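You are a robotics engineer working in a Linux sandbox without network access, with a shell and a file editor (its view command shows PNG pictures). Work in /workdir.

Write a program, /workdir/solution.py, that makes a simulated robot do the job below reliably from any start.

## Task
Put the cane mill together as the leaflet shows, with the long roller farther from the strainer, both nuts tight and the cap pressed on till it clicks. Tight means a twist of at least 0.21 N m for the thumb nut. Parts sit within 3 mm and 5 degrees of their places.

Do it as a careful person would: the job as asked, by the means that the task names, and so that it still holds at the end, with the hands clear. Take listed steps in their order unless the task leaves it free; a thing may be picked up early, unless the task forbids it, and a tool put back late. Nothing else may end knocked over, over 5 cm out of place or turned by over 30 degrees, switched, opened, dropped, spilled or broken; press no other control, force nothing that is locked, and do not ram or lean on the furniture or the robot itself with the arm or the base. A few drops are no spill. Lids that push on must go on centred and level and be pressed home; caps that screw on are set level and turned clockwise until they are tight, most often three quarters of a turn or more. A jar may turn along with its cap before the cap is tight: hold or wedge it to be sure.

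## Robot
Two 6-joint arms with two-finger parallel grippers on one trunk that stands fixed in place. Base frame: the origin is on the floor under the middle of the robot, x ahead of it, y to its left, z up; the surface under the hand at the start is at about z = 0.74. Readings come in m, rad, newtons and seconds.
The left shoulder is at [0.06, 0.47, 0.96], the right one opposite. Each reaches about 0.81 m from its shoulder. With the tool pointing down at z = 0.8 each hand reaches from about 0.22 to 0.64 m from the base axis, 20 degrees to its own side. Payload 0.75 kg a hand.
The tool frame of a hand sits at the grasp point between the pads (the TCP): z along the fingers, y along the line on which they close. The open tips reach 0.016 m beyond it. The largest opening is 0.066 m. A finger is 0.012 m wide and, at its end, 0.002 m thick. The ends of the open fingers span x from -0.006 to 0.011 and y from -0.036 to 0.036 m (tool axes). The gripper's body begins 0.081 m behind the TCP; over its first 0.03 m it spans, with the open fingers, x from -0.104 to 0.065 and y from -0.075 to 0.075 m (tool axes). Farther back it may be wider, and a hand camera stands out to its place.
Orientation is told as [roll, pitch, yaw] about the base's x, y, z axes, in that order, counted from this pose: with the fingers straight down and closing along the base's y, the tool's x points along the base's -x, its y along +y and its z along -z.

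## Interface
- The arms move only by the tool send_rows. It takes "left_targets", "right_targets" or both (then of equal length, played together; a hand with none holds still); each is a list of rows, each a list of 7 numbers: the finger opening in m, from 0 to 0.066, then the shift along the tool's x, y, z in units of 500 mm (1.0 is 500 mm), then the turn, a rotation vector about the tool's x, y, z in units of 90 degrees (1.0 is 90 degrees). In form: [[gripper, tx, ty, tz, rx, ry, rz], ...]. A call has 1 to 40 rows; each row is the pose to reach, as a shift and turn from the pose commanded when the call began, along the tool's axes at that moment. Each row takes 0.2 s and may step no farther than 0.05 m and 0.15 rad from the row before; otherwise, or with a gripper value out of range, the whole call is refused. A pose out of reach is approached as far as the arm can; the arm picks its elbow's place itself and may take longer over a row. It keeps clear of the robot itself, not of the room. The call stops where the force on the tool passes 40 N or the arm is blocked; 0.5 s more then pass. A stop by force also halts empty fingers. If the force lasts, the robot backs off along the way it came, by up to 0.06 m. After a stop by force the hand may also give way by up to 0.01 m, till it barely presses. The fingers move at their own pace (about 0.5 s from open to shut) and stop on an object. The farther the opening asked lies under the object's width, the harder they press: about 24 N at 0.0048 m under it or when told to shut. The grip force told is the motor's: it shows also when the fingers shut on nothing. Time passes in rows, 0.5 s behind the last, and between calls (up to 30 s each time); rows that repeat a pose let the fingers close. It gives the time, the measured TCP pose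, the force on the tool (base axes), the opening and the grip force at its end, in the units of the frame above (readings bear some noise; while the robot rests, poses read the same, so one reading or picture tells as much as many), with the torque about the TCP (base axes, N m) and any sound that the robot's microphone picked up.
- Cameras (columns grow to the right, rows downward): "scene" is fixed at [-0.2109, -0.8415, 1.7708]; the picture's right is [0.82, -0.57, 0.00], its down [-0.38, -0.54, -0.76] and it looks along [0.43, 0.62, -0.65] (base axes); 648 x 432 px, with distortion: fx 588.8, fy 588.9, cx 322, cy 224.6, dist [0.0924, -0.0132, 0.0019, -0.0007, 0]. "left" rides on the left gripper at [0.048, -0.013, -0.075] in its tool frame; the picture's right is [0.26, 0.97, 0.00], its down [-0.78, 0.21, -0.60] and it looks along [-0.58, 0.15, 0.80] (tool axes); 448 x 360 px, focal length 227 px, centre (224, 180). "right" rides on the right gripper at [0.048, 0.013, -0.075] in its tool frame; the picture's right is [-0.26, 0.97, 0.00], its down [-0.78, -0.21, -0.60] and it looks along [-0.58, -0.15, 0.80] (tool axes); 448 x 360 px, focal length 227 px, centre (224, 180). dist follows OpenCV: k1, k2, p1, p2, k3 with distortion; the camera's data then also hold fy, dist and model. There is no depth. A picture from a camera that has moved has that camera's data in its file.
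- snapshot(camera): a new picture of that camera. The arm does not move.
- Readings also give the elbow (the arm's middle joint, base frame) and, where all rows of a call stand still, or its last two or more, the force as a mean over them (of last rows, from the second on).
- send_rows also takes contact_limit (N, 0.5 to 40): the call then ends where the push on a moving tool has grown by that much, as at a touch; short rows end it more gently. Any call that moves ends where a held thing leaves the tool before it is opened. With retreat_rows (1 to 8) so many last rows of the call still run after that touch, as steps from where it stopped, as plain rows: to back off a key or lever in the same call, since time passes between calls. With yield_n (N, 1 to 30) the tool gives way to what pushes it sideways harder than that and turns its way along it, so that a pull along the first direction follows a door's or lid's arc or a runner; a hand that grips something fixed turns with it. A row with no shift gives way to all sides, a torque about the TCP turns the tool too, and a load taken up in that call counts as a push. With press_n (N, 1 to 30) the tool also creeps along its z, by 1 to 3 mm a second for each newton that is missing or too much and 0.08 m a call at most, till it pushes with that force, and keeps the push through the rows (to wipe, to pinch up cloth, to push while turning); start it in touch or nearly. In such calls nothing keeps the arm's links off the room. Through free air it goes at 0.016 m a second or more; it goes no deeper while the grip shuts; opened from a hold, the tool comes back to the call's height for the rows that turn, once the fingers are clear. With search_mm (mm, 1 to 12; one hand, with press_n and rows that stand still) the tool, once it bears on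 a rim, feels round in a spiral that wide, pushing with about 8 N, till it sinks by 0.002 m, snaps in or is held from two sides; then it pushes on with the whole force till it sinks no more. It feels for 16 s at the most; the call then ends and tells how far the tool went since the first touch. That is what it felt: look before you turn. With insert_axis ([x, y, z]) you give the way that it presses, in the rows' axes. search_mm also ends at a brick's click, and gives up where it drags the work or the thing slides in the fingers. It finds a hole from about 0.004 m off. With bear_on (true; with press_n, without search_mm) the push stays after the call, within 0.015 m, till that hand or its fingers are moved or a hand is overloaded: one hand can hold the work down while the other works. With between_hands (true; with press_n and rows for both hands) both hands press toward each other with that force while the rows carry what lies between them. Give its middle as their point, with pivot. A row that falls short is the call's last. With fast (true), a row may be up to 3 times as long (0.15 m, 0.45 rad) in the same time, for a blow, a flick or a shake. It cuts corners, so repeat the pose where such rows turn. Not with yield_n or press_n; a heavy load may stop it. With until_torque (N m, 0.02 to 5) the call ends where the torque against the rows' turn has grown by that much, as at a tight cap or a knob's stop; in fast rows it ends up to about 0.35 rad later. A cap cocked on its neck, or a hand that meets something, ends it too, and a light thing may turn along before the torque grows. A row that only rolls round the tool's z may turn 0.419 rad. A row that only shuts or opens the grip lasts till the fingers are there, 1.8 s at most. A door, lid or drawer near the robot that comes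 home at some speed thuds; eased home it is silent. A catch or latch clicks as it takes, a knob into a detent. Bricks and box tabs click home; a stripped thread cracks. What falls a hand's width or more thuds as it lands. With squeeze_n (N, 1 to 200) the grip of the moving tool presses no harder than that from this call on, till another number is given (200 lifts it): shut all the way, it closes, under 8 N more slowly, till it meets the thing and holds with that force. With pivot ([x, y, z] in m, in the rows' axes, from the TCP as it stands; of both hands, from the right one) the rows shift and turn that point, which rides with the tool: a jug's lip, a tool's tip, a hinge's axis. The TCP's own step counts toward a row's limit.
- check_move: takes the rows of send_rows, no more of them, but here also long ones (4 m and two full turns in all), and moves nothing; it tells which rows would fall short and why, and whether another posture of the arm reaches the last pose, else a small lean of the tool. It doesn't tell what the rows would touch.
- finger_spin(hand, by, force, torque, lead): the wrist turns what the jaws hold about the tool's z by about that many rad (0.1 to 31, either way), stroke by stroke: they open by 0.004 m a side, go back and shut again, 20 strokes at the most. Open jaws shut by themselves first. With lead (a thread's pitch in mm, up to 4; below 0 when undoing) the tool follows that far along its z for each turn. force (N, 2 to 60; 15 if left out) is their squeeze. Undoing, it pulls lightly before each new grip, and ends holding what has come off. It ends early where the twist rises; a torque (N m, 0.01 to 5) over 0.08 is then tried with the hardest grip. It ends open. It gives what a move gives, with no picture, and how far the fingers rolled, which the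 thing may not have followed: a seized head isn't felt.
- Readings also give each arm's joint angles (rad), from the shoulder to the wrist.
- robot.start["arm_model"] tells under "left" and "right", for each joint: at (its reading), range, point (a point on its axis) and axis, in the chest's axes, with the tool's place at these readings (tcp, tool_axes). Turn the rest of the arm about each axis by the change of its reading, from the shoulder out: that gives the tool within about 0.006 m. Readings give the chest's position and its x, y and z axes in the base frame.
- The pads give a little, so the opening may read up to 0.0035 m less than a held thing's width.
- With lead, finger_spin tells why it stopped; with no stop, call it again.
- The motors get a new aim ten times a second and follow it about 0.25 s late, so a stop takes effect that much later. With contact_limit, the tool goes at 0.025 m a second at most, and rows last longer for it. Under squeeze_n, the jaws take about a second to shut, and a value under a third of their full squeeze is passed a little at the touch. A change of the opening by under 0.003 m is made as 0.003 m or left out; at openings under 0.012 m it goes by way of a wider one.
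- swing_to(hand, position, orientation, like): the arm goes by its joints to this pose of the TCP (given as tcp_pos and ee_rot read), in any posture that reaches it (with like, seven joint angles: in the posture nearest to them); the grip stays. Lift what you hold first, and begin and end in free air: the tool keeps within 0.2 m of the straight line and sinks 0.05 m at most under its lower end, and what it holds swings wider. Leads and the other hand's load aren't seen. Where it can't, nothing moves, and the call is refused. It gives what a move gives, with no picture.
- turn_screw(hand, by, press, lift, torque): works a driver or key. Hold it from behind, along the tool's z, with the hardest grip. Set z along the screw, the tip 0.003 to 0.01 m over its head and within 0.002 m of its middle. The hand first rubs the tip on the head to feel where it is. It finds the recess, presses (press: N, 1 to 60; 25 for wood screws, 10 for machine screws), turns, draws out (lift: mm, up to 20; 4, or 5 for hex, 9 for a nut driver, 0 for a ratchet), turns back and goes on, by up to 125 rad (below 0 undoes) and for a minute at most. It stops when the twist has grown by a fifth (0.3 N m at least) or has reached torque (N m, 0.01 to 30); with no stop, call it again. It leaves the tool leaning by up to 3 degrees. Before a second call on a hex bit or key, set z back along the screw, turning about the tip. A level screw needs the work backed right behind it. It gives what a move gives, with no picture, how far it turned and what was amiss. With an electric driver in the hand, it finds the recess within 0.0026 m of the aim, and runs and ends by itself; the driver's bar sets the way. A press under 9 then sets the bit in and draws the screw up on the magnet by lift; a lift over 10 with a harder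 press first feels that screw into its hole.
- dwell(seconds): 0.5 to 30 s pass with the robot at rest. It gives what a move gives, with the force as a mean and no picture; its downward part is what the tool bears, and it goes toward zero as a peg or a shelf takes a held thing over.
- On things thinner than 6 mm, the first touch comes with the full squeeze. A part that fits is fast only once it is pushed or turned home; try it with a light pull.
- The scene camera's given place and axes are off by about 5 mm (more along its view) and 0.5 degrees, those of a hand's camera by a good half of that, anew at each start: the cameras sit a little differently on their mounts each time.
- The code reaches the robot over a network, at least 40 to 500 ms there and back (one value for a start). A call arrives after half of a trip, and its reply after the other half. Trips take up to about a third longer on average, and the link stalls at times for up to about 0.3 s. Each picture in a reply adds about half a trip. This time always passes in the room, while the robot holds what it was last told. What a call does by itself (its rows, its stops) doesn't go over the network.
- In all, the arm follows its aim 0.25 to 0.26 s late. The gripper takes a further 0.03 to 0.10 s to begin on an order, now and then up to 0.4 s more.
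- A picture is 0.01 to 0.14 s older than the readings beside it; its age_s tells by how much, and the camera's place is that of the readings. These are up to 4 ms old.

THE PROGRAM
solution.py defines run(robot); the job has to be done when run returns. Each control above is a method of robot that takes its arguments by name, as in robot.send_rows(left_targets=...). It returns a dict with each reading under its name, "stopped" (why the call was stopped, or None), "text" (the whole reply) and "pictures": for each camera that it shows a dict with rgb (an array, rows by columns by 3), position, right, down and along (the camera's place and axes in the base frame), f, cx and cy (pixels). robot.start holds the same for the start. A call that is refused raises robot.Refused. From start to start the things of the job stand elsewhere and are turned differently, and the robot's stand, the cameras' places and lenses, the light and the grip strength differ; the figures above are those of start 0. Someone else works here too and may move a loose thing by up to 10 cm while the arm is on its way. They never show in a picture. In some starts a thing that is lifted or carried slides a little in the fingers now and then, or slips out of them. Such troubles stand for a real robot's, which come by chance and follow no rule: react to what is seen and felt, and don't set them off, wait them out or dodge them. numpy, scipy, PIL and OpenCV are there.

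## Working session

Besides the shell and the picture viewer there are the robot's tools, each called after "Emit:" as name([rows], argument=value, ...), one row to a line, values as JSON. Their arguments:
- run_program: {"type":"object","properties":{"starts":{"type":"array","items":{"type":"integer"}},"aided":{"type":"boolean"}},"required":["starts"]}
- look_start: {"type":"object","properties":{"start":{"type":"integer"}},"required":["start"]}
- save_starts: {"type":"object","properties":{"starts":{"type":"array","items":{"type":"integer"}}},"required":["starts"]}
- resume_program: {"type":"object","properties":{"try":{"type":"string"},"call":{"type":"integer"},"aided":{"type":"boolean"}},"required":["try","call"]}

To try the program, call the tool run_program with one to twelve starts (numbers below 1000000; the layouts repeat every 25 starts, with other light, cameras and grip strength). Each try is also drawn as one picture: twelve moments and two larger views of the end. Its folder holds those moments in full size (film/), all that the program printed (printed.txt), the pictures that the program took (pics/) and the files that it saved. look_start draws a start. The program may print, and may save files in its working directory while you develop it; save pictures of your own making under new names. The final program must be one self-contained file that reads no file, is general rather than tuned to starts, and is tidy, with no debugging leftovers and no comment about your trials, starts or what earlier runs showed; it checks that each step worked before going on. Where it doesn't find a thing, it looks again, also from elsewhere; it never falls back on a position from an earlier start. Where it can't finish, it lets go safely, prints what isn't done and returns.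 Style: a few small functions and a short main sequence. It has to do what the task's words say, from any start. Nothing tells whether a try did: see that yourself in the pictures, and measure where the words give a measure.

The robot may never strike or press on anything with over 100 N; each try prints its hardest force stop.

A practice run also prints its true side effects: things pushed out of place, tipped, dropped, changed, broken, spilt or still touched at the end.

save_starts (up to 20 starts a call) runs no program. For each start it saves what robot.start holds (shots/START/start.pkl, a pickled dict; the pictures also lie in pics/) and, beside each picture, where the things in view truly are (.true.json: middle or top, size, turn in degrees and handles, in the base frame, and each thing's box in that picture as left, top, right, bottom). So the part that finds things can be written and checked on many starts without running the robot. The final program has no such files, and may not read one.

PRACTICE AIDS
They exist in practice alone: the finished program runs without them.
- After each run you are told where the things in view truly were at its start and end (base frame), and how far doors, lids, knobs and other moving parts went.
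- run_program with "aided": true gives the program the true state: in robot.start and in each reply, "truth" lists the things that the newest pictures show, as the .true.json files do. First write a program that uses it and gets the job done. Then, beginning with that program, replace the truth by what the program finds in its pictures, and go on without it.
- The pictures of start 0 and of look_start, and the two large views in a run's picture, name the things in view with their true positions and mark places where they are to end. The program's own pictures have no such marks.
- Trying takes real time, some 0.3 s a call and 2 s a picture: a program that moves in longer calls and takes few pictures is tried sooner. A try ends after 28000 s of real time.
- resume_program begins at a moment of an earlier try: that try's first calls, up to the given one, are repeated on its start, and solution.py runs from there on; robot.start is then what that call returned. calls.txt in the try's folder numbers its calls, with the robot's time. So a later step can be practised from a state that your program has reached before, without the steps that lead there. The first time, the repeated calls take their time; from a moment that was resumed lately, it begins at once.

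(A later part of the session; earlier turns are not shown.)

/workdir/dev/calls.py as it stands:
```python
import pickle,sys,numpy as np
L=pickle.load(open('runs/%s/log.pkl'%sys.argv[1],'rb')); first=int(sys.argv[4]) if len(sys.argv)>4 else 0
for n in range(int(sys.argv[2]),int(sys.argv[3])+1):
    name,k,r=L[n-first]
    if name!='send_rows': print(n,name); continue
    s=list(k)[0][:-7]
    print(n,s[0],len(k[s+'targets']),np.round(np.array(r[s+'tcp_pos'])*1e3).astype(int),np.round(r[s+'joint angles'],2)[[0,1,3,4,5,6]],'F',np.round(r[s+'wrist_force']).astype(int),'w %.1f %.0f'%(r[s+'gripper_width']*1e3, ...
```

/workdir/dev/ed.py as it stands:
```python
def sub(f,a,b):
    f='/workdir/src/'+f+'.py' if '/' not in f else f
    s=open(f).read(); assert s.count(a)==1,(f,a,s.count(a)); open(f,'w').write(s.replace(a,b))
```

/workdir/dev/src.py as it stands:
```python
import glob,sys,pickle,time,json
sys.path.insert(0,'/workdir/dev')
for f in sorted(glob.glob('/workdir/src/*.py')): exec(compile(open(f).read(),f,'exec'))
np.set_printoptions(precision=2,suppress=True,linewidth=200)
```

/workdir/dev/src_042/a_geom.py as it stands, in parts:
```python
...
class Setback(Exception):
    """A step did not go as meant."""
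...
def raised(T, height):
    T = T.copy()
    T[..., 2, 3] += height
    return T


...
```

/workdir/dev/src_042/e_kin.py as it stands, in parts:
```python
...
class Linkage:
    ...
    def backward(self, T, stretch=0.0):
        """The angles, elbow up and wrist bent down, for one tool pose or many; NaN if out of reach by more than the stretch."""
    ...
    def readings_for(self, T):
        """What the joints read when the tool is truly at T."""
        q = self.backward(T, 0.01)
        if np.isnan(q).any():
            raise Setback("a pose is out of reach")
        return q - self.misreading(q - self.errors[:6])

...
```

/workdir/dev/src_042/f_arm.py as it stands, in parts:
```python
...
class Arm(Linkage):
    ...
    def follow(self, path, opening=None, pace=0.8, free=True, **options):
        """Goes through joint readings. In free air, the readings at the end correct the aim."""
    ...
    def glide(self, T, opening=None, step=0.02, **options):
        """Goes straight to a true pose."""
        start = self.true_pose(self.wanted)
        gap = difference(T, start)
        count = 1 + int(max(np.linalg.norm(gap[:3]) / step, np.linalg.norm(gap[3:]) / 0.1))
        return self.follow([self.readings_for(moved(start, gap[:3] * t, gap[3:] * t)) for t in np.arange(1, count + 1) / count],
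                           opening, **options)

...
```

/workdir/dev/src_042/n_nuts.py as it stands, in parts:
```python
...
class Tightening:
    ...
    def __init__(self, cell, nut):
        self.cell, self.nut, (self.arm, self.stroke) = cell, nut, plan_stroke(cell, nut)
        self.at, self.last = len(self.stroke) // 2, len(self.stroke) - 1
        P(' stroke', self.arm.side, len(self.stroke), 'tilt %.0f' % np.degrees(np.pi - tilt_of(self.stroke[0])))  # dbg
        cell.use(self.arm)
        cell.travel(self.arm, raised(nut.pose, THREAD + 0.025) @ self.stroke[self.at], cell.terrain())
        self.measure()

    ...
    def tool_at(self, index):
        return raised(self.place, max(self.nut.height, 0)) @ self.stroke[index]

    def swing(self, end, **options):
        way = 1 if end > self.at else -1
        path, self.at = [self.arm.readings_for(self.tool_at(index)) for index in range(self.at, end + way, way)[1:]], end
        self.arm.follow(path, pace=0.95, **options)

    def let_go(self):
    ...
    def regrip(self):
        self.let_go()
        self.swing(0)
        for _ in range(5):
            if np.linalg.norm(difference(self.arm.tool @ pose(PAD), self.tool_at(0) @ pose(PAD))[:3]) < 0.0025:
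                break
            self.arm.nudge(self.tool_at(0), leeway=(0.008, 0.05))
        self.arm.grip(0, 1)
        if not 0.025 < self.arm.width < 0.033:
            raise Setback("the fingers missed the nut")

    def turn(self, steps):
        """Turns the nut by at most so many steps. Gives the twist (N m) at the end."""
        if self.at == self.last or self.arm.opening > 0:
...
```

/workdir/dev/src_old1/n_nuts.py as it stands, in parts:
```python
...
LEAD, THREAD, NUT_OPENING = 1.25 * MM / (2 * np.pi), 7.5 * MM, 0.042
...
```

```bash
cd /workdir; grep -n "stroke\|turned\|SETBACK" runs/042_start103/dbg.txt | tail -22 | cut -c1-150; python dev/calls.py 042_start103 632 648 | cut -c1-200; for s in 110 112 121 122 123; do grep -A3 " stroke" runs/042_start$s/dbg.txt | grep "stroke\|turned" | cut -c1-100; done
```

```text
360:570  turned 2 0.2 w 28.1 [-1.1  0.1 -1.5] 0.11
361:571  turned 2 0.2 w 28.1 [-0.9  0.1 -1.7] 0.1
362:572  turned 2 0.1 w 28.1 [-0.9  0.3 -1.8] 0.08
363:573  turned 2 0.1 w 28.1 [-1.1  0.6 -2. ] -0.02
364:574  turned 2 0.1 w 28.1 [-1.   0.3 -2.2] 0.07
365:575  turned 2 0.0 w 28.1 [-1.   0.3 -2. ] 0.1
366:576  turned 2 -0.0 w 27.7 [-0.8  0.5 -2.3] 0.14
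367:577  turned 2 -0.1 w 27.7 [-1.2  0.8 -2.3] 0.15
368:578  turned 2 -0.1 w 27.7 [-0.8  0.5 -2.1] 0.14
369:579  turned 2 -0.1 w 27.7 [ 0.5 -0.4 -1.6] 0.2
370:584  turned 2 -0.2 w 28.1 [ 0.2 -0.1 -0.4] 0.11
371:585  turned 2 -0.2 w 27.7 [-0.2 -0.1 -0.5] 0.27
372:586  turned 1 -0.2 w 28.1 [-0.2 -0.3 -0.5] 0.44
408:629  stroke right 56 tilt 0
416:639  turned 55 6.4 w 27.7 [-0.5 -1.6  9.1] 0.05
418:645 SETBACK the fingers missed the nut
421:658  stroke right 56 tilt 0
425:662 SETBACK the nut is not in its seat
447:821 SETBACK the nut is nowhere to be seen
468:974 SETBACK the nut is nowhere to be seen
490:1148 SETBACK the nut is nowhere to be seen
520:1308 SETBACK the nut is not where it was
632 snapshot
633 r 5 [ 519 -145  917] [ 0.62  0.85  0.7  -0.02  1.6  -0.01] F [11  7  0] w 41.8 0 
634 r 1 [ 519 -145  917] [ 0.62  0.85  0.7  -0.02  1.6  -0.01] F [10  7  1] w 41.8 0 
635 r 32 [ 522 -142  914] [ 0.63  0.87  0.68 -0.02  1.6  -2.8 ] F [-8 -6 -1] w 41.8 0 
636 r 5 [ 521 -143  916] [ 0.63  0.87  0.67 -0.03  1.61 -2.8 ] F [3 1 1] w 41.8 0 
637 r 1 [ 520 -143  915] [ 0.63  0.87  0.67 -0.03  1.61 -2.8 ] F [1 1 1] w 27.7 26 
638 r 40 [ 519 -143  920] [ 0.62  0.86  0.69 -0.02  1.6   1.09] F [10  8  1] w 27.7 26 
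639 r 19 [ 519 -145  924] [ 0.62  0.84  0.7  -0.02  1.61  2.69] F [ 0  0 -2] w 27.7 26 
640 r 1 [ 520 -144  923] [ 0.62  0.84  0.7  -0.02  1.6   2.7 ] F [8 6 1] w 41.8 0 
641 r 40 [ 519 -144  906] [ 0.63  0.88  0.69 -0.02  1.6  -1.21] F [-7 -5 -1] w 41.8 0 
642 r 19 [ 519 -144  903] [ 0.63  0.88  0.7  -0.02  1.59 -2.8 ] F [-7 -5 -1] w 41.8 0 
643 r 8 [ 520 -142  918] [ 0.63  0.88  0.65 -0.02  1.63 -2.8 ] F [5 2 2] w 41.8 0 
644 r 4 [ 520 -143  916] [ 0.63  0.88  0.65 -0.02  1.63 -2.8 ] F [4 2 2] w 41.8 0 
645 r 1 [ 520 -143  916] [ 0.63  0.88  0.65 -0.02  1.63 -2.8 ] F [-7 -5 -2] w 0.0 19 
646 r 3 [ 520 -143  916] [ 0.63  0.88  0.65 -0.02  1.63 -2.8 ] F [0 1 1] w 10.1 0 
647 r 40 [ 509 -178  991] [ 0.58  0.71  0.72 -0.02  1.72 -0.94] F [10  7  2] w 10.1 0 
648 r 1 [ 509 -178  991] [ 0.58  0.71  0.72 -0.02  1.72 -0.94] F [9 7 2] w 10.1 0 
477  stroke left 56 tilt 0
594  stroke right 29 tilt 15
517  stroke left 56 tilt 0
642  stroke right 56 tilt 0
580  stroke left 25 tilt 38
767  stroke right 56 tilt 0
464  stroke left 56 tilt 0
586  stroke right 25 tilt 45
433  stroke left 29 tilt 22
549  stroke right 56 tilt 0
```

```bash
cd /workdir; cat dev/cmd.py | head -20; python dev/cmd.py 042_start103 right 636 644 | cut -c1-170 | head -60; python dev/calls.py 042_start124 668 680 | cut -c1-200; sed -n 408,417p runs/042_start103/dbg.txt | cut -c1-150
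```

```text
# python dev/cmd.py RUN side from to [every]: joint angles of the accumulated command
exec(open('/workdir/dev/src.py').read())
np.set_printoptions(precision=2,suppress=True)
run,h,a,b=sys.argv[1],sys.argv[2],*map(int,sys.argv[3:5]); ev=int(sys.argv[5]) if len(sys.argv)>5 else 2
L=pickle.load(open(f'/workdir/runs/{run}/log.pkl','rb')); K=Linkage(L[0][2],h); C=tool_pose(L[0][2],h)
for n,(name,k,r) in enumerate(L[:b+1]):
    if h+'_targets' not in k: continue
    Ts=[C@pose(np.array(x[1:4])*.5,rot(np.array(x[4:])*np.pi/2)) for x in k[h+'_targets']]; C=Ts[-1]
    def d(T):
        q=K.backward(T,.05); span=np.linalg.norm(T[:3,3]-K.hand*T[:3,2]-K.shoulder); return '(%.2f %.2f %.0f)'%(q[1],q[2],1e3*(np.linalg.norm(K.upper)+K.fore-span))
    if n>=a: print(n,' '.join(d(T) for T in Ts[::ev]),'| end',d(C),'meas',K.angles(r)[1:3],(1e3*(tool_pose(r,h)-C)[:3,3]).round(),'B' if r['stopped'] else '')
    if r['stopped'] or 'out of reach' in r['text']: C=tool_pose(r,h)
636 (0.85 0.70 19) (0.85 0.70 19) (0.85 0.70 19) | end (0.85 0.70 19) meas [0.87 0.68] [ 1.  3. -4.] 
637 (0.85 0.70 19) | end (0.85 0.70 19) meas [0.87 0.68] [ 1.  3. -4.] 
638 (0.81 0.71 20) (0.80 0.73 21) (0.80 0.73 21) (0.80 0.73 21) (0.80 0.73 21) (0.80 0.73 21) (0.80 0.73 21) (0.80 0.73 21) (0.80 0.73 21) (0.80 0.73 21) (0.80 0.73 21) (
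639 (0.80 0.73 21) (0.80 0.73 21) (0.80 0.73 21) (0.80 0.73 21) (0.80 0.73 21) (0.80 0.73 21) (0.80 0.73 21) (0.80 0.73 21) (0.80 0.73 21) (0.80 0.73 21) | end (0.80 0.73
640 (0.80 0.73 21) | end (0.80 0.73 21) meas [0.85 0.7 ] [ -0.   3. -16.] 
641 (0.84 0.73 21) (0.86 0.73 21) (0.86 0.73 21) (0.86 0.73 21) (0.86 0.73 21) (0.86 0.73 21) (0.86 0.73 21) (0.86 0.73 21) (0.86 0.73 21) (0.86 0.73 21) (0.86 0.73 21) (
642 (0.86 0.73 21) (0.86 0.73 21) (0.86 0.73 21) (0.86 0.73 21) (0.86 0.73 21) (0.86 0.73 21) (0.86 0.73 21) (0.86 0.73 21) (0.86 0.73 21) (0.86 0.73 21) | end (0.86 0.73
643 (0.86 0.72 20) (0.86 0.70 19) (0.86 0.68 18) (0.86 0.68 18) | end (0.86 0.68 18) meas [0.88 0.65] [-0.  2. -6.] 
644 (0.86 0.68 18) (0.86 0.68 18) | end (0.86 0.68 18) meas [0.88 0.65] [-0.  3. -4.] 
668 r 1 [ 517 -145  916] [0.62 0.86 0.69 0.   1.62 0.07] F [11  6  1] w 41.6 0 
669 r 32 [ 522 -146  918] [ 0.61  0.88  0.65 -0.    1.64 -2.73] F [-4 -4 -1] w 41.6 0 
670 r 4 [ 520 -145  918] [ 0.61  0.88  0.65  0.    1.64 -2.74] F [1 0 0] w 41.6 0 
671 r 1 [ 520 -145  917] [ 0.61  0.88  0.66  0.    1.63 -2.74] F [5 4 6] w 29.7 26 
672 r 40 [ 516 -144  925] [0.62 0.86 0.67 0.   1.64 1.16] F [4 4 1] w 29.7 26 
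673 r 19 [ 516 -144  925] [0.62 0.85 0.68 0.   1.63 2.76] F [8 6 1] w 29.7 26 
674 r 1 [ 516 -144  925] [0.62 0.85 0.68 0.   1.63 2.76] F [7 4 2] w 41.8 0 
675 r 40 [ 521 -146  907] [ 0.61  0.89  0.66 -0.    1.62 -1.13] F [5 4 2] w 41.8 0 
676 r 19 [ 522 -146  911] [ 0.61  0.89  0.65 -0.    1.63 -2.73] F [-4 -3  0] w 41.8 0 
677 r 6 [ 517 -146  913] [ 0.61  0.9   0.64  0.    1.66 -2.73] F [-7 -5 -3] w 41.8 0 
678 r 5 [ 519 -145  919] [ 0.61  0.9   0.62  0.    1.67 -2.73] F [-3 -3  0] w 41.8 0 
679 r 1 [ 519 -144  922] [ 0.61  0.9   0.6   0.    1.68 -2.73] F [-8 -6 -2] w 0.0 20 
680 r 3 [ 520 -144  920] [ 0.61  0.9   0.61  0.    1.67 -2.73] F [3 2 1] w 10.0 0 
629  stroke right 56 tilt 0
629  travel risk 0.6 19 3
632  placed [-0.   0.3  7.3 -7.3  0.3  5.2] f 0.63 0.63
632   TRUTH [0.52, -0.142, 0.902] 171.0 0 [0.894, 0.91]
632   turn long roller [   0.     0.     0.     3.1   -2.4 -785.4] f 0.00 0 yaw -11
632   TRUTH [0.52, -0.023, 0.868] -59.0 0 [0.79, 0.945]
632   turn short roller [   0.     0.     0.     3.1   -2.4 -785.4] f 0.00 0 yaw 160
632   TRUTH [0.52, -0.077, 0.854] -66.0 0 [0.79, 0.917]
639  turned 55 6.4 w 27.7 [-0.5 -1.6  9.1] 0.05
640 HEARD ['heard: thud']
```

```bash
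cd /workdir; cat src/e_kin.py; for s in 110 112 121 122 123; do grep " turned" runs/042_start$s/dbg.txt | awk '$3>10' | cut -c1-100; done
```

```text
# ---------------------------------------------------------------- an arm's geometry

JOINTS = [0, 1, 3, 4, 5, 6]
JOINT_AXES = np.array([UP, [0, 1, 0], [0, 1, 0], UP, [0, 1, 0], UP])
END_MARGINS = np.array([0.1, 0, 0.1, 0.1, 0.1, 0.1])
SHOULDER_TORQUE = 9.9


def camera_pose(picture):
    axes = np.array([picture["right"], picture["down"], picture["along"]]).T
    return pose(picture["position"], Rotation.from_matrix(axes).as_matrix())


def tool_pose(reply, side):
    return pose(reply[side + "_tcp_pos"], Rotation.from_euler("xyz", reply[side + "_ee_rot"]).as_matrix() @ FINGERS_DOWN)


class Linkage:
    """An arm's links, with the errors of its joint readings and of its camera's mount.

    Angles are counted from the arm standing straight up, the same way round for both arms.
    """

    def __init__(self, start, side):
        model = start["arm_model"][side]
        self.side = side
        axes, points = unit(np.array(model["axis"])[JOINTS]), np.array(model["point"])[JOINTS]
        T, upright, directions = np.eye(4), [], []
        for axis, point, angle in zip(axes, points, np.array(model["at"])[JOINTS]):
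            upright.append(apply(T, point))
            directions.append(T[:3, :3] @ axis)
            T = T @ pose(point, rot(-angle * axis)) @ pose(-point)
        self.signs = np.sign(np.sum(directions * JOINT_AXES, 1))
        self.limits = np.sort(np.array(model["range"])[JOINTS] * self.signs[:, None], 1)
        self.shoulder = upright[1] + start["chest position"]
        self.upper = (upright[2] - upright[1]) * [1, 0, 1]
        self.fore = upright[4][2] - upright[2][2]
        self.hand = apply(T, model["tcp"])[2] - upright[4][2]
        self.given_mount = inverse(tool_pose(start, side)) @ camera_pose(start["pictures"][side])
        self.mount = self.given_mount
        self.errors = np.zeros(10)

    def angles(self, reply):
        return self.sharpened(np.array(reply[self.side + "_joint angles"])[JOINTS] * self.signs, tool_pose(reply, self.side))

    def sharpened(self, q, told):
        """The joint readings as a told tool pose implies them; it bears less noise than they do."""
        implied = self.backward(told)
        return implied if np.abs(implied - q).max() < 0.05 else q

    def frames(self, q):
        T, out = np.eye(4), []
        for link, axis, angle in zip((self.shoulder, 0 * UP, self.upper, self.fore * UP, 0 * UP, 0 * UP), JOINT_AXES, q):
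            T = T @ pose(link, rot(axis * angle))
            out.append(T)
        return out + [T @ pose(self.hand * UP)]

    def forward(self, q):
        return self.frames(q)[-1]

    def backward(self, T, stretch=0.0):
        """The angles, elbow up and wrist bent down, for one tool pose or many; NaN if out of reach by more than the stretch."""
        x, y, z = np.moveaxis(T[..., :3, 3] - self.hand * T[..., :3, 2] - self.shoulder, -1, 0)
        span, upper = np.sqrt(x * x + y * y + z * z), np.linalg.norm(self.upper)
        cosine = (span ** 2 - upper ** 2 - self.fore ** 2) / (2 * upper * self.fore)
        bend = np.arccos(np.where(span < upper + self.fore + stretch, np.clip(cosine, -1, 1), np.nan))
        offset = np.arctan2(self.upper[0], self.upper[2])
        waist = np.arctan2(y, x)
        lift = np.arccos(z / span) - np.arctan2(self.fore * np.sin(bend), upper + self.fore * np.cos(bend))
        R = np.swapaxes(about(2, waist) @ about(1, lift + bend), -1, -2) @ T[..., :3, :3]
        return np.stack([waist, lift - offset, bend + offset, np.arctan2(R[..., 1, 2], R[..., 0, 2]),
                         np.arccos(np.clip(R[..., 2, 2], -1, 1)), np.arctan2(R[..., 2, 1], -R[..., 2, 0])], -1)

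    def ease(self, q):
        """How far a posture is from the joints' ends and from a straight elbow or wrist: 1 is far, 0 is there."""
        ends = (np.minimum(q - self.errors[:6] - self.limits[:, 0], self.limits[:, 1] + self.errors[:6] - q) - END_MARGINS).min(-1)
        return np.nan_to_num(np.minimum.reduce([ends / 0.15, (q[..., 2] - 0.36) / 0.5, (q[..., 4] - 0.12) / 0.35]), nan=-1)

    def elbow_and_wrist(self, q):
        lift = about(2, q[..., 0]) @ about(1, q[..., 1])
        elbow = self.shoulder + lift @ self.upper
        return elbow, elbow + (lift @ about(1, q[..., 2]))[..., 2] * self.fore

    def clearance(self, terrain, tools, balls):
        """The least gap (m) between the terrain and the forearm or the balls that ride with the tool, for each tool pose."""
        elbow, wrist = self.elbow_and_wrist(np.nan_to_num(self.backward(tools)))
        forearm = wrist[:, None] + (elbow - wrist)[:, None] * np.linspace(0.08, 0.5, 6)[:, None]
        return np.minimum(terrain.clearance(tools, balls), terrain.gaps(forearm).min(1) - 0.032)

    def moment(self, q, burden):
        """The torque (N m) of the arm's weight and its burden (N) about the shoulder."""
        elbow, wrist = self.elbow_and_wrist(q)
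        hand = (about(2, q[..., 0]) @ about(1, q[..., 1] + q[..., 2]) @ about(2, q[..., 3]) @ about(1, q[..., 4]))[..., 2] * self.hand
        levers = 8 * (elbow - self.shoulder) + (11.5 + burden) * (wrist - self.shoulder) + (3.5 + burden) * hand
        return np.sum(levers * about(2, q[..., 0])[..., 0], -1)

    def jacobian(self, q, point=(0, 0, 0)):
        """The shift of a point that rides with the tool, and the tool's turn, for a turn of each joint."""
        frames = np.array(self.frames(q))
        axes = np.einsum("nij,nj->ni", frames[:6, :3, :3], JOINT_AXES)
        return np.c_[np.cross(axes, apply(frames[-1], point) - frames[:6, :3, 3]), axes].T

    def loads(self, q):
        """The lever (m) of the hand's weight about each joint."""
        return -self.jacobian(q, (0, 0, -0.1))[2]

    def misreading(self, q, errors=None):
        errors = self.errors if errors is None else errors
        return errors[:6] + np.r_[0, errors[6:], 0] * self.loads(q)

    def true_pose(self, q, errors=None):
        return self.forward(q + self.misreading(q, errors))

    def readings_for(self, T):
        """What the joints read when the tool is truly at T."""
        q = self.backward(T, 0.01)
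        if np.isnan(q).any():
            raise Setback("a pose is out of reach")
        return q - self.misreading(q - self.errors[:6])

    def outward(self, T):
        return unit((T[:3, 3] - self.shoulder) * [1, 1, 0])

    def levelled(self, q, up):
        """These readings with the wrist turned so that a direction of the tool points up, where the wrist allows."""
        wrist = self.true_pose(q) @ pose(-self.hand * UP)
        level = self.backward(moved(wrist, turn=shortest_turn(wrist[:3, :3] @ up, UP)) @ pose(self.hand * UP)) - self.misreading(q)
        return level if level[4] > 0.1 and np.abs(level - q).max() < 1.3 and np.abs(level).max() < 3.05 else q
488  turned 55 6.4 w 27.8 [ 1.5 -0.   1.3] 0.01
494  turned 55 5.3 w 27.8 [ 1.1 -0.1  0.4] 0.01
500  turned 55 4.2 w 27.8 [0.8 0.1 0.7] 0.08
507  turned 55 3.1 w 27.8 [ 1.1 -0.   2.1] 0.06
517  turned 55 2.0 w 27.8 [ 0.9 -0.1  2.3] 0.07
528  turned 55 1.9 w 41.8 [ 1.5  0.3 -0. ] 0.3
540  turned 49 0.8 w 27.8 [ 0.9 -0.1 -0. ] 0.03
546  turned 21 0.8 w 41.8 [ 1.1  0.6 -0.1] 0.3
556  turned 14 0.4 w 27.8 [ 4.2  0.4 -0.9] 0.06
602  turned 28 6.9 w 29.2 [-1.9  2.1 -0. ] 0.07
607  turned 28 6.4 w 28.1 [-2.7  2.5  0.1] 0.05
611  turned 28 5.8 w 30.0 [-3.2  2.9  0.1] 0.07
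617  turned 28 5.8 w 41.8 [ 0.7 -0.3 -2.8] 0.3
630  turned 22 5.3 w 27.8 [-2.2  1.7  3.8] 0.09
635  turned 28 4.7 w 29.6 [-2.   2.3  0.3] 0.08
640  turned 28 4.1 w 27.8 [-2.6  2.3 -0.3] 0.09
644  turned 28 3.6 w 29.6 [-2.6  2.3  0.5] 0.09
649  turned 28 3.0 w 27.8 [-3.3  2.8 -0.1] 0.03
655  turned 28 3.0 w 41.8 [ 1.2 -0.3  0.8] 0.3
665  turned 22 2.5 w 29.6 [-1.8  2.1  3.2] 0.08
669  turned 28 1.9 w 27.8 [-3.6  3.4 -1.1] 0.06
678  turned 28 1.4 w 29.2 [-1.4  1.7  6.7] 0.09
682  turned 28 0.8 w 27.8 [-3.8  3.4 -0.2] 0.09
686  turned 21 0.4 w 29.6 [-3.5  0.6  0.4] 0.08
526  turned 55 6.4 w 29.9 [ 1.6 -0.5  0.5] 0.09
532  turned 55 6.3 w 41.9 [2.2 1.1 0.1] 0.3
544  turned 49 5.2 w 27.8 [-1.   0.1  1.5] 0.05
550  turned 55 4.1 w 27.8 [ 0.3  0.  -0.2] 0.09
556  turned 55 4.0 w 41.6 [0.8 1.3 0.1] 0.3
568  turned 49 2.9 w 27.8 [ 0.9 -0.4 -0.7] 0.08
574  turned 55 2.7 w 41.6 [1.9 1.  0.8] 0.3
586  turned 49 1.7 w 27.8 [ 0.3 -0.3  0.1] 0.08
592  turned 55 0.6 w 27.8 [ 0.5  0.2 -0.1] 0.02
652  turned 55 6.4 w 27.8 [-0.   0.  -1.2] 0.02
660  turned 55 5.3 w 27.8 [-0.3 -0.8 -0.7] -0.01
666  turned 55 4.2 w 27.8 [-0.1  0.2  0.5] 0.03
672  turned 55 4.1 w 41.6 [-0.4 -0.2  0.1] 0.3
684  turned 49 3.0 w 28.3 [-0.3  0.1 -1.4] 0.08
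693  turned 55 3.0 w 42.1 [-0.8 -0.5 -1.1] 0.3
704  turned 49 1.9 w 27.8 [-0.3 -0.2 -0.6] 0.06
712  turned 55 0.8 w 27.8 [-0.4 -0.3  0.7] 0.07
717  turned 20 0.4 w 27.8 [-0.2  0.2 -2. ] 0.07
589  turned 24 7.0 w 29.9 [ 0.6  0.6 -2.1] 0.12
595  turned 24 6.5 w 29.9 [1.5 2.1 0.2] 0.14
602  turned 24 6.1 w 29.6 [ 1.7  1.7 -1.3] 0.15
612  turned 24 5.6 w 28.9 [1.3 1.6 0.8] -0.05
621  turned 24 5.1 w 27.9 [ 1.   1.9 -2.1] 0.12
627  turned 24 4.9 w 41.5 [-2.   1.8 -0.7] 0.3
638  turned 18 4.4 w 29.9 [ 0.9  1.6 -0.7] 0.06
645  turned 24 3.9 w 29.9 [ 0.8  0.9 -3.8] 0.12
652  turned 24 3.5 w 29.6 [ 1.   0.5 -1.7] 0.14
660  turned 24 3.0 w 27.5 [ 1.5  3.5 -7.3] 0.15
667  turned 24 2.5 w 27.5 [ 1.4  1.5 -1.1] -0.1
674  turned 24 2.0 w 27.9 [ 1.4  2.  -1. ] 0.1
680  turned 24 1.6 w 27.5 [ 1.6  3.1 -0.6] 0.09
691  turned 24 1.1 w 27.5 [ 0.8  1.9 -6.7] 0.18
698  turned 24 0.6 w 27.5 [ 1.7  2.5 -0.5] 0.04
709  turned 11 0.6 w 41.8 [ 1.1  0.3 -0.6] 0.3
777  turned 55 7.3 w 41.8 [-2.3  3.  -0.8] 0.3
789  turned 49 6.2 w 29.6 [0.2 0.1 1.4] 0.08
795  turned 55 5.1 w 27.9 [0.7 0.9 0.7] 0.07
801  turned 55 4.9 w 41.8 [-0.3  0.7  0.2] 0.3
814  turned 49 3.8 w 29.6 [ 0.2 -0.1  0.3] 0.05
822  turned 55 2.7 w 27.5 [1.2 1.5 2.2] 0.04
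830  turned 55 1.6 w 27.5 [0.2 0.1 2.4] 0.04
837  turned 55 0.5 w 27.5 [-0.5 -1.1  1.2] 0.06
473  turned 55 6.4 w 27.8 [-0.3  0.   1.6] 0.07
481  turned 55 5.3 w 27.8 [ 0.7 -0.1  1.7] 0.03
488  turned 55 4.2 w 27.8 [ 0.5 -0.1  2.4] 0.06
495  turned 55 3.1 w 27.7 [-0.  -0.   0.7] 0.09
502  turned 55 2.9 w 41.7 [ 0.7  0.7 -0.1] 0.3
517  turned 49 1.8 w 27.8 [ 3.3 -0.3  0.4] 0.07
524  turned 55 0.7 w 27.7 [-0.2  0.2  4. ] 0.05
529  turned 17 0.4 w 27.8 [-1.1 -0.3  0.1] 0.09
595  turned 24 7.0 w 27.9 [-0.5  0.6 -2.6] 0.06
601  turned 24 6.5 w 27.9 [-1.2  0.9  1.8] 0.14
607  turned 24 6.1 w 27.8 [-1.7  1.2 -1.3] 0.14
613  turned 24 5.6 w 27.8 [-1.5  1.2  1. ] 0.01
619  turned 24 5.1 w 27.8 [-1.9  1.6 -0.3] 0.09
627  turned 24 4.6 w 27.8 [-0.3  0.7 -2.7] 0.17
634  turned 24 4.2 w 27.9 [-0.8  0.7  0.5] 0.12
640  turned 24 3.7 w 27.8 [-0.1  0.5 -1.3] 0.11
646  turned 24 3.2 w 27.8 [0.  0.5 1.6] 0.13
652  turned 24 3.2 w 41.9 [ 0.  -1.1  2.3] 0.3
664  turned 18 2.7 w 27.8 [-0.8  0.6 -1.9] 0.14
671  turned 24 2.2 w 27.9 [-0.4  0.4  1.8] 0.14
679  turned 24 1.8 w 27.9 [-0.8  0.7 -1.4] 0.18
688  turned 24 1.3 w 27.9 [0.2 0.4 0.3] 0.08
694  turned 24 0.8 w 27.9 [-0.6  0.8 -0.6] 0.11
699  turned 21 0.4 w 27.9 [-1.   0.2  1.2] 0.14
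441  turned 28 6.9 w 27.8 [ 0.7 -0.3 -0. ] 0.07
446  turned 28 6.4 w 29.8 [-0.1 -0.6 -0.5] 0.09
452  turned 28 5.8 w 27.8 [-0.1 -0.8  1.6] 0.09
457  turned 28 5.3 w 29.8 [-0.5 -1.3  0.6] 0.12
462  turned 28 4.7 w 27.8 [ 0.5 -0.2  0.5] 0.09
467  turned 28 4.2 w 29.8 [ 0.1 -0.6  0.1] 0.08
471  turned 28 3.6 w 28.0 [ 0.2 -0.1 -0.4] 0.1
475  turned 28 3.0 w 29.8 [ 0.2 -0.5  1.1] 0.1
479  turned 28 2.5 w 28.0 [ 0.2 -0.6  1. ] 0.07
484  turned 28 2.5 w 41.6 [-0.6 -0.5  1.2] 0.3
494  turned 22 1.9 w 29.6 [ 0.6 -0.3  1.6] 0.06
500  turned 28 1.4 w 29.2 [ 0.1 -0.5  2.6] 0.05
504  turned 28 0.8 w 28.9 [ 0.3 -0.3  0.6] 0.07
508  turned 22 0.4 w 29.8 [-0.1 -0.8 -0.9] 0.04
558  turned 55 6.4 w 27.8 [ 1.  -0.7  2. ] 0.05
566  turned 55 6.3 w 41.8 [1.4 0.4 1.4] 0.3
579  turned 49 5.2 w 29.6 [ 0.5 -0.9  0.9] 0.02
587  turned 55 4.1 w 28.4 [1.1 1.8 1.5] 0.07
593  turned 55 3.0 w 27.7 [ 0.7  0.5 -0.5] 0.04
599  turned 55 3.0 w 41.8 [-0.1  0.3 -0.5] 0.3
610  turned 49 1.9 w 27.7 [ 0.4 -1.   0.5] 0.06
618  turned 55 1.8 w 41.8 [0.4 0.7 1.4] 0.3
631  turned 49 0.7 w 27.7 [ 0.4 -0.5  1.9] 0.04
638  turned 14 0.6 w 41.8 [-0.7  0.2 -0.8] 0.3
```

```bash
cd /workdir; python - <<'E'
import sys; sys.path.insert(0,'dev')
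from ed import sub
sub('src/n_nuts.py', """        self.at, self.last = len(self.stroke) // 2, len(self.stroke) - 1
""", """        self.at, self.last = len(self.stroke) // 2, len(self.stroke) - 1
        self.idle = np.ptp(self.arm.backward(nut.pose @ self.stroke, 0.01), axis=0) < 0.02
""")
sub('src/n_nuts.py', """        way = 1 if end > self.at else -1
        path, self.at = [self.arm.readings_for(self.tool_at(index)) for index in range(self.at, end + way, way)[1:]], end
        self.arm.follow(path, pace=0.95, **options)
""", """        \"\"\"Goes along the stroke. Joints that have no part in it are eased, lest they creep.\"\"\"
        arm, way = self.arm, 1 if end > self.at else -1
        path = [np.where(self.idle, arm.wanted, arm.readings_for(self.tool_at(index))) for index in range(self.at, end + way, way)[1:]]
        arm.heading, self.at = arm.heading * ~self.idle, end
        arm.follow(path, pace=0.95, **options)
""")
sub('src/n_nuts.py', """        return raised(self.place, max(self.nut.height, 0)) @ self.stroke[index]
""", """        \"\"\"The tool's pose at a step of the stroke. A nut whose thread has yet to catch is pushed down a little.\"\"\"
        starting = self.arm.opening == 0 and self.nut.height > THREAD - 0.0004
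        return raised(self.place, max(self.nut.height, 0) - 0.003 * starting) @ self.stroke[index]
""")
sub('src/n_nuts.py', """            raise Setback("the fingers missed the nut")
""", """            raise Setback("the fingers missed the nut")
        if self.nut.height > THREAD - 0.0004:
            self.arm.glide(raised(self.arm.tool, -0.003), free=False)
""")
E
cat dev/t7.py | head -30; cat dev/rp.py | head -50; grep -n "=====\|SETBACK\|found\|closer\|HEARD" runs/042_start100/dbg.txt | tail -32 | cut -c1-140
```

```text
exec(open('/workdir/dev/rp.py').read())
def P(*a): pass
run,a,b,kind=sys.argv[1],int(sys.argv[2]),int(sys.argv[3]),sys.argv[4]
cell=cell_at(run,a); views=views_of(run,cell,a,b); tr=[t for t in truths(run,a,b) if NAMES.get(t['name'])==kind]
print(len(views),[(t['centre'],t['tilt'],t['yaw']) for t in tr]); print([(p.kind,mm(p.pose[:3,3]),bool(p.seat)) for p in cell.parts if p.kind==kind])
x,y=float(sys.argv[5]),float(sys.argv[6])
cell.parts=[p for p in cell.parts if not(p.kind==kind and np.linalg.norm(p.pose[:2,3]-[x,y])<.04)]
t0=time.time(); volume=unexplained(cell,views)
T,f=find_part(volume,kind,cell.terrain(),sum(cell.shapes(),Shape()),cell.table,True); print(time.time()-t0)
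for s,T,f in sorted(find_part.matches,key=lambda m:-m[0])[:8]: print('%.2f f %.2f'%(s,f),mm(apply(T,np.array(MIDDLE[kind])*MM)),round(np.degrees(tilt_of(T))),round(np.degrees(np.arctan2(T[1,2],T[0,2]))))
T=max(find_part.matches,key=lambda m:m[0])[1]
if len(sys.argv)>7: T=pose([x,y,.755])
vs=best_views(views,pose([x,y,.755]),5)
Image.fromarray(np.hstack([zoom(run,v.call,v,SHAPES[kind].at(T),30,5,.7) for v in vs])).save('/workdir/v/a.png')
exec(open('/workdir/dev/zoom.py').read()); exec(open('/workdir/dev/ck.py').read().split('\n',1)[1]); exec(open('/workdir/dev/world.py').read())
from PIL import Image
@functools.cache
def log(run): return pickle.load(open(f'/workdir/runs/{run}/log.pkl','rb'))
def first_of(run): return int(open(f'/workdir/runs/{run}/first.txt').read())
def cks(run): return sorted(int(f.split('_')[-1][:-4]) for f in glob.glob(f'/workdir/runs/{run}/ck_*.pkl'))
def cell_at(run,call): return ck(run,max([n for n in cks(run) if n<=call] or cks(run)[:1]))
def views_of(run,cell,a,b):
    out=[]; f0=first_of(run)
    for n,(name,kw,r) in enumerate(log(run),f0):
        if 'left_tcp_pos' in r: last=r
        if name=='snapshot' and a<=n<=b:
            arm=cell.arms[kw['camera']=='right']; arm.read(last); p=dict(r['pictures'][kw['camera']]); p['rgb']=np.array(Image.open(picfile(run,n)).convert('RGB'))
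            v=arm.view(p,arm.sharpened(arm.q,camera_pose(p)@inverse(arm.given_mount))); v.call=n; out.append(v)
    return out
def truths(run,a,b):
    T={}
    for n,(name,kw,r) in enumerate(log(run),first_of(run)):
        if a<=n<=b:
            for t in r.get('truth') or []: T[t['name'],tuple(np.round(np.array(t['centre'])/.006))]=t
    return list(T.values())
def judge(part,tr):
    c=apply(part.pose,np.array(MIDDLE[part.kind])*MM); T=[t for t in tr if NAMES.get(t['name'])==part.kind]
    if not T: return part.kind[:5]+':?'
    t=min(T,key=lambda t:np.linalg.norm(c-t['centre'])); a=np.degrees(tilt_of(part.pose))
    return '%s:%.0f'%(part.kind[:5],1e3*np.linalg.norm(c-t['centre']))+('(t%.0f/%d)'%(a,t['tilt']) if a>4 or t['tilt']>4 else '')
569:1007  found crank False f 0.27 [ 506.7 -445.2  741.4] 0
570:1007  found crank True f 0.27 [ 506.7 -445.2  741.4] 0
571:1007  found crank True f 0.27 [ 506.7 -445.2  741.4] 0
572:1007 SETBACK the crank is nowhere to be seen
574:1023  found crank False f 0.23 [ 413.  -425.5  739.7] 0
575:1023  found crank False f 0.23 [ 413.  -425.5  739.7] 0
576:1023  found crank True f 0.36 [ 416.5 -412.   770.9] 165
577:1039   closer f 0.35 [ 413.8 -401.6  755.7] 51
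578:1039  found crank True f 0.11 [ 764.5 -583.6  736.8] 0
580:1041  found crank False f 0.23 [ 413.  -425.5  739.7] 0
581:1041  found crank False f 0.23 [ 413.  -425.5  739.7] 0
582:1041  found crank True f 0.36 [ 416.5 -412.   770.9] 165
583:1056   closer f 0.25 [ 500.9 -472.4  738.3] 0
584:1056  found crank True f 0.11 [ 764.5 -583.6  736.8] 0
586:1102  found crank False f 0.29 [ 505.5 -445.1  741.1] 0
587:1102  found crank False f 0.29 [ 505.5 -445.1  741.1] 0
588:1102  found crank True f 0.29 [ 505.5 -445.1  741.1] 0
589:1102  found crank True f 0.29 [ 505.5 -445.1  741.1] 0
590:1102 SETBACK the crank is nowhere to be seen
592:1118  found crank False f 0.20 [ 447.4 -428.7  742.7] 0
593:1118  found crank False f 0.20 [ 447.4 -428.7  742.7] 0
594:1118  found crank True f 0.29 [ 441.6 -398.4  789.6] 148
595:1118  found crank True f 0.29 [ 441.6 -398.4  789.6] 148
597:1120  found crank False f 0.20 [ 447.4 -428.7  742.7] 0
598:1120  found crank False f 0.20 [ 447.4 -428.7  742.7] 0
599:1120  found crank True f 0.29 [ 441.6 -398.4  789.6] 148
600:1120  found crank True f 0.29 [ 441.6 -398.4  789.6] 148
602:1164  found crank False f 0.30 [ 506.2 -445.6  740.5] 0
603:1164  found crank False f 0.30 [ 506.2 -445.6  740.5] 0
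604:1164  found crank True f 0.30 [ 506.2 -445.6  740.5] 0
605:1164  found crank True f 0.30 [ 506.2 -445.6  740.5] 0
606:1164 SETBACK the crank is nowhere to be seen
```

```bash
cd /workdir; cat src/c_parts.py | cut -c1-220; cat src/e_room.py | sed -n 1,115p | cut -c1-200
```

```text
# ---------------------------------------------------------------- the mill and its parts (mm)

def square(half):
    return rectangle(-half, half, -half, half)


def star(n, radii, phases):
    angles = (np.arange(n)[:, None] + phases) * 2 * np.pi / n
    return np.c_[(radii * np.cos(angles)).ravel(), (radii * np.sin(angles)).ravel()]


def pair(shape, y):
    return shape.shifted(y=y) + shape.shifted(y=-y)


def under(shape):
    return shape.at(pose(rotation=about(0, np.pi)))


def toward_robot(shape, y, z):
    return shape.at(pose([0, y * MM, z * MM], rot([0, -np.pi / 2, 0])))


def roller_shape(square_end):
    return (turned((7.0, 0), (7.8, 1), (7.8, 17.1), (23.7, 17.1), (23.7, 77.3), (22.6, 82.2),
                   (7.8, 82.2), (7.8, 106.7))
            + loft(square(5.1), [(1, 106.7), (1, square_end)]))


LONG, SHORT = "long roller", "short roller"
SEAT_Y, POST_Y, DECK = 27, 92.1, 43.4
TRAY = rectangle(-74.5, 57.8, -115.2, 115.2)
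BASE = (loft(TRAY, [(1, 4.6), (1, 38.4)]) + loft(TRAY, [(1, 38.4), (1, DECK)]).blind()
        + loft(TRAY, [(1, 38.4), (1, 48.7)], solid=False)
        + (block(-74.5, -72.5, -115.2, 115.2, DECK, 48.7) + block(55.8, 57.8, -115.2, 115.2, DECK, 48.7)
           + pair(block(-74.5, 57.8, -1, 1, DECK, 48.7), 114.2)).blind()
        + bore(16.9, DECK).shifted(-46.2, -71.9) + toward_robot(turned((4.7, 74.5), (4.7, 96.2)), -71.9, 29.6)
        + pair(turned((19, DECK), (19, 57.7)) + bore(13.4, 57.7), SEAT_Y)
        + pair(turned((2.8, DECK), (2.8, 56.5), (1.4, 58.5)).shifted(-51), 27)
        + pair(turned((8.9, DECK), (8.9, 135.8), (3.8, 135.8), (3.8, 159.8), (2.8, 160.8)), POST_Y))
PIN = turned((2.5, 144.7), (2.5, 155.2))
HANDLE = (turned((10.7, 0), (10.7, 7.4)) + turned((7.7, 8.4), (10.7, 19), (10.7, 51), (7, 57.7))).shifted(106.7)
SHAPES = {
    "bush": (turned((10, 0), (11.7, 2), (11.7, 10.7), (15.7, 10.7), (15.7, 17.8), (15.4, 18.5), (15, 19))
             + bore(8.8, 19) + under(bore(8.8, 0))),
    "strainer": (turned((13.8, 0), (16.7, 11.8), (20.5, 11.8), (20.5, 14.3)) + bore(14.7, 14.3)
                 + turned((6, 25.9), (6, 38.6), (5, 39.6))),
    LONG: roller_shape(144.7) + PIN,
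    SHORT: roller_shape(127.3),
    "guide": (block(-13, 17.1, -36.9, 36.9, 0, 5.2) + block(13.4, 17.1, -25.8, 25.8, 5.2, 79.5)
              + pair(bore(3.6, 5.2), 27) + toward_robot(turned((16.8, -13.4), (20.2, 3)), 0, 54.3)),
    "bridge": block(-23.9, 23.9, -109.7, 109.7, 0, 10.6) + pair(bore(11.7, 10.6), 26.9) + pair(bore(4.6, 10.6), 91.9),
    "nut": (loft(15.3 * polygon(10, np.pi / 10), [(0.93, 4.4), (1, 5.3), (1, 15.1), (0.93, 16)]) + turned((8.8, 0), (8.8, 4.4))
            + bore(4.2, 16) + under(bore(4.2, 0))),
    "gear": (loft(star(12, [21.5, 30.3, 30.3, 21.5], [-0.32, -0.094, 0.094, 0.32]), [(1, 0), (1, 9.8)], solid=False)
             + turned((22, 0), (22, 9.8)).blind() + turned((13, 9.8), (13, 21.8)) + mouth(square(5.7), 21.8)
             + under(mouth(square(5.7), 0))),
    "crank": (turned((13.2, 0), (13.2, 15.7)) + mouth(square(5.6), 15.7) + under(mouth(square(5.6), 0))
              + block(12, 101, -8.3, 8.3, 0, 7.4) + HANDLE),
    "cap": turned((12.2, 0), (12.2, 15.2), (10.4, 16.5)),
}

SHAFT_ENDS = {LONG: loft(square(5.1), [(1, 106.7), (1, 144.7)]) + PIN, SHORT: loft(square(5.1), [(1, 106.7), (1, 127.3)])}
HOLDER = block(-36, 36, -85, 85, 0, 24) + pair(bore(8.5, 24), 42)
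LEAFLET = block(-12, 0, -220, 220, 0, 330).at(pose(rotation=about(1, 0.63)))
LEAFLET_FOOT = block(0, 12, -210, 210, 0, 4)
STAND = block(0, 177, -790, 790, 740, 843) + pair(turned((100, 843), (100, 1000)).shifted(60), 470)
UNKNOWN = block(170, 900, -700, 700, 740, 900)
ROLLERS, WEIGHTS = (LONG, SHORT), {LONG: 6.0, SHORT: 6.0, "bridge": 2.6, "guide": 2.0}
# By how much less of its outline a part may show than others do.
FAINTNESS = {LONG: 0.12, SHORT: 0.12}


# ---------------------------------------------------------------- the gripper and the room around it (mm)

FINGER = np.array([[16, -1.2, 8.8, 0, 1.4], [0, -7.5, 12.2, 1, 8.5], [-20, -15, 16.5, 3, 18],
                   [-32, -20, 20, 4.5, 23], [-44, -25, 29, 6, 28], [-70, -22, 22, 6, 28]])


def box_points(low, high, spacing, radius):
    axes = [np.linspace(a, b, int(np.ceil((b - a) / spacing)) + 1) for a, b in zip(low, high)]
    points = np.stack(np.meshgrid(*axes), -1).reshape(-1, 3)
    points = points[np.any((points == low) | (points == high), 1)]
    return np.c_[points, np.full(len(points), radius)]


def finger_balls(z, spacing, radius):
    _, x0, x1, y0, y1 = (np.interp(-z, -FINGER[:, 0], column) for column in FINGER.T)
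    balls = box_points([x0, y0, z], [x1, y1, z], spacing, radius)
    return balls[(balls[:, 0] == x0) | (balls[:, 0] == x1) | (balls[:, 1] == y0) | (balls[:, 1] == y1)]


FINGER_BALLS = np.concatenate([finger_balls(z, 6, 0) for z in (11, 5, -1, -8)]
                              + [finger_balls(z, 10, 1.5) for z in (-16, -24, -32, -40, -48, -58)]) * MM
BODY_BALLS = np.concatenate([
    box_points([-15, -70, -94], [17, 70, -76], 14, 9), box_points([-98, -13, -120], [-30, 13, -95], 14, 13),
    box_points([30, -3, -80], [40, 3, -78], 10, 6), box_points([49, -14, -82], [57, 14, -77], 9, 11),
    [[0, 0, z, 38] for z in range(-110, -211, -20)]]) * MM


def gripper_balls(opening):
    """Balls (x, y, z, radius) that cover the gripper but for the very tips."""
    finger = FINGER_BALLS + [0, opening / 2, 0, 0]
    return np.r_[finger, finger * [1, -1, 1, 1], BODY_BALLS]


def finger_mask(view, opening):
    mask = np.zeros(view.mask.shape, np.uint8)
    corners = FINGER[:, [[1, 3, 0], [1, 4, 0], [2, 3, 0], [2, 4, 0]]] * MM + [0, opening / 2, 0]
    for side in (1, -1):
        pixels = np.rint(view.project(corners * [1, side, 1])).astype(np.int32)
        for low, high in zip(pixels, pixels[1:]):
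            cv2.fillConvexPoly(mask, cv2.convexHull(np.r_[low, high]), 1)
    return cv2.dilate(mask, np.ones((5, 5), np.uint8)) > 0


def edge_points(shape, count=1):
    a, b = shape.edges[:, :1], shape.edges[:, 1:2]
    return (a + (b - a) * (np.arange(count) / count)[:, None]).reshape(-1, 3)


def load_balls(shape):
    points = edge_points(shape, 3)
    points = points[np.unique(np.rint(points / 0.007), axis=0, return_index=True)[1]]
    return np.c_[points, np.zeros(len(points))]


class Terrain:
    """The heights of what stands on the table. A way that is free at its foot is free all the way up."""
    CELL, RINGS = 0.0015, np.array([0, 1, 2, 3, 4, 6, 8, 11, 15, 20, 26, 33, 42])

    def __init__(self, shapes, corner=(0.05, -0.72), size=(570, 960)):
        self.corner, self.size = np.array(corner), np.array(size)
        self.ground = np.full(size, TABLE_Z, np.float32)
        for shape in shapes:
            self.stamp(self.ground, shape)

    def layers(self):
        """The greatest height within each ring around each cell."""
        heights, layers = self.ground, np.zeros((*self.size, len(self.RINGS)), np.float32)
        for ring in range(self.RINGS[-1] + 1):
            layers[..., self.RINGS == ring] = heights[..., None]
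            heights = cv2.dilate(heights, cv2.getStructuringElement(cv2.MORPH_RECT if ring % 2 else cv2.MORPH_CROSS, (3, 3)))
        return layers

    def cells(self, points):
        return np.clip(np.rint((points[..., :2] - self.corner) / self.CELL), 0, self.size - 1).astype(int)

    def heights(self, points):
        return self.ground[tuple(self.cells(points).T)]

    def rest(self, places, points):
        """The height at which a thing made of these points comes to rest over each place."""
        stride = np.array([self.size[1], 1])
        index = (self.cells(places) @ stride)[:, None] + np.rint(points[:, :2] / self.CELL).astype(int) @ stride
        return np.max(np.take(self.ground, index, mode="clip") - points[:, 2].astype(np.float32), 1)

    def bears(self, shape):
        """How well a shape's place agrees with its resting on the terrain: 1 is well."""
        points = load_balls(shape)[:, :3]
        gaps = points[:, 2] - self.heights(points)
        return 1 / (1 + (max(gaps.min() - 0.002, -np.percentile(gaps, 8) - 0.002, 0) / 0.004) ** 2)

    def stamp(self, heights, shape):
        points = edge_points(shape, 6)
        cells = self.cells(points)
        np.maximum.at(heights, tuple(cells.T), points[:, 2])
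        (i0, j0), (i1, j1) = cells.min(0), cells.max(0) + 1
        grid = np.stack(np.mgrid[i0:i1, j0:j1], -1) * self.CELL + self.corner
        for planes in shape.solids:
            slope = np.where(abs(planes[:, 2]) < 1e-6, 1e-6, planes[:, 2])
            levels = (self.CELL / 2 - grid @ planes[:, :2].T - planes[:, 3]) / slope
            top, bottom = levels[..., slope > 0].min(-1), levels[..., slope < 0].max(-1)
            heights[i0:i1, j0:j1] = np.maximum(heights[i0:i1, j0:j1], np.where(top > bottom, top - self.CELL / 2, 0))

    def gaps(self, points):
        cells = self.cells(points)
        above = points[..., 2:].astype(np.float32) - self.layers[cells[..., 0], cells[..., 1]]
        beside = (np.r_[0, self.RINGS[:-1] + 0.5] * self.CELL).astype(np.float32)
        return np.sqrt((np.maximum(above, 0) ** 2 + beside ** 2).min(-1)) + np.minimum(above[..., 0], 0)

    def clearance(self, poses, balls):
        """The least gap (m) between the terrain and the balls, with their frame in each of these poses."""
        return np.concatenate([(self.gaps(balls[:, :3] @ T[:, :3, :3].transpose(0, 2, 1) + T[:, None, :3, 3]) - balls[:, 3]).min(-1)
                               for T in np.array_split(poses, 1 + len(poses) // 60)])
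```

```bash
cd /workdir; grep -n "=====\|SETBACK\|HEARD\|STOPPED" runs/042_start100/dbg.txt | tail -12 | cut -c1-140; python dev/t7.py 042_start100 1007 1023 crank 0.448 -0.448 1
```

```text
366:547 ===== nut right seat score 1.34 w 30.0 from [ 580.  -120.5  740. ] tilts [47, 47] t 1000.3
438:673 ===== gear right seat score 1.47 w 26.0 from [ 311.7 -314.2  739.3] tilts [35, 35] t 1708.1
442:677 ===== gear right seat score 1.50 w 26.0 from [ 309.7 -313.8  739.8] tilts [35, 35] t 1721.8
479:717 ===== gear right seat score 1.56 w 26.0 from [ 472.2 -225.   740. ] tilts [20, 20] t 1821.5
512:745 ===== crank right seat score 1.21 w 16.6 from [ 439.4 -389.7  740. ] tilts [20, 20] t 1888.3
519:754 STOPPED stopped in row 6 (right hand): the held thing left the tool; the commanded pose is now the measured one ['stopped in row 6 (
520:754 SETBACK stopped in row 6 (right hand): the held thing left the tool; the commanded pose is now the measured one
536:817 SETBACK the crank is nowhere to be seen
554:912 SETBACK the crank is nowhere to be seen
572:1007 SETBACK the crank is nowhere to be seen
590:1102 SETBACK the crank is nowhere to be seen
606:1164 SETBACK the crank is nowhere to be seen
6 [([0.448, -0.448, 0.753], 88, -27.0)]
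[]
2.7757961750030518
0.20 f 0.37 [ 455.9 -444.9  759.1] 81 -108
0.19 f 0.35 [ 454.  -434.7  772.2] 18 -124
0.18 f 0.35 [ 460.7 -405.   749.5] 96 70
0.18 f 0.33 [ 451.6 -420.5  775.5] 135 -23
0.17 f 0.32 [ 463.9 -430.7  765.1] 168 -118
0.17 f 0.30 [ 449.8 -418.3  785.7] 17 154
0.16 f 0.27 [ 426.7 -415.6  771.2] 0 -51
0.16 f 0.27 [ 452.8 -423.1  770.8] 19 66
```

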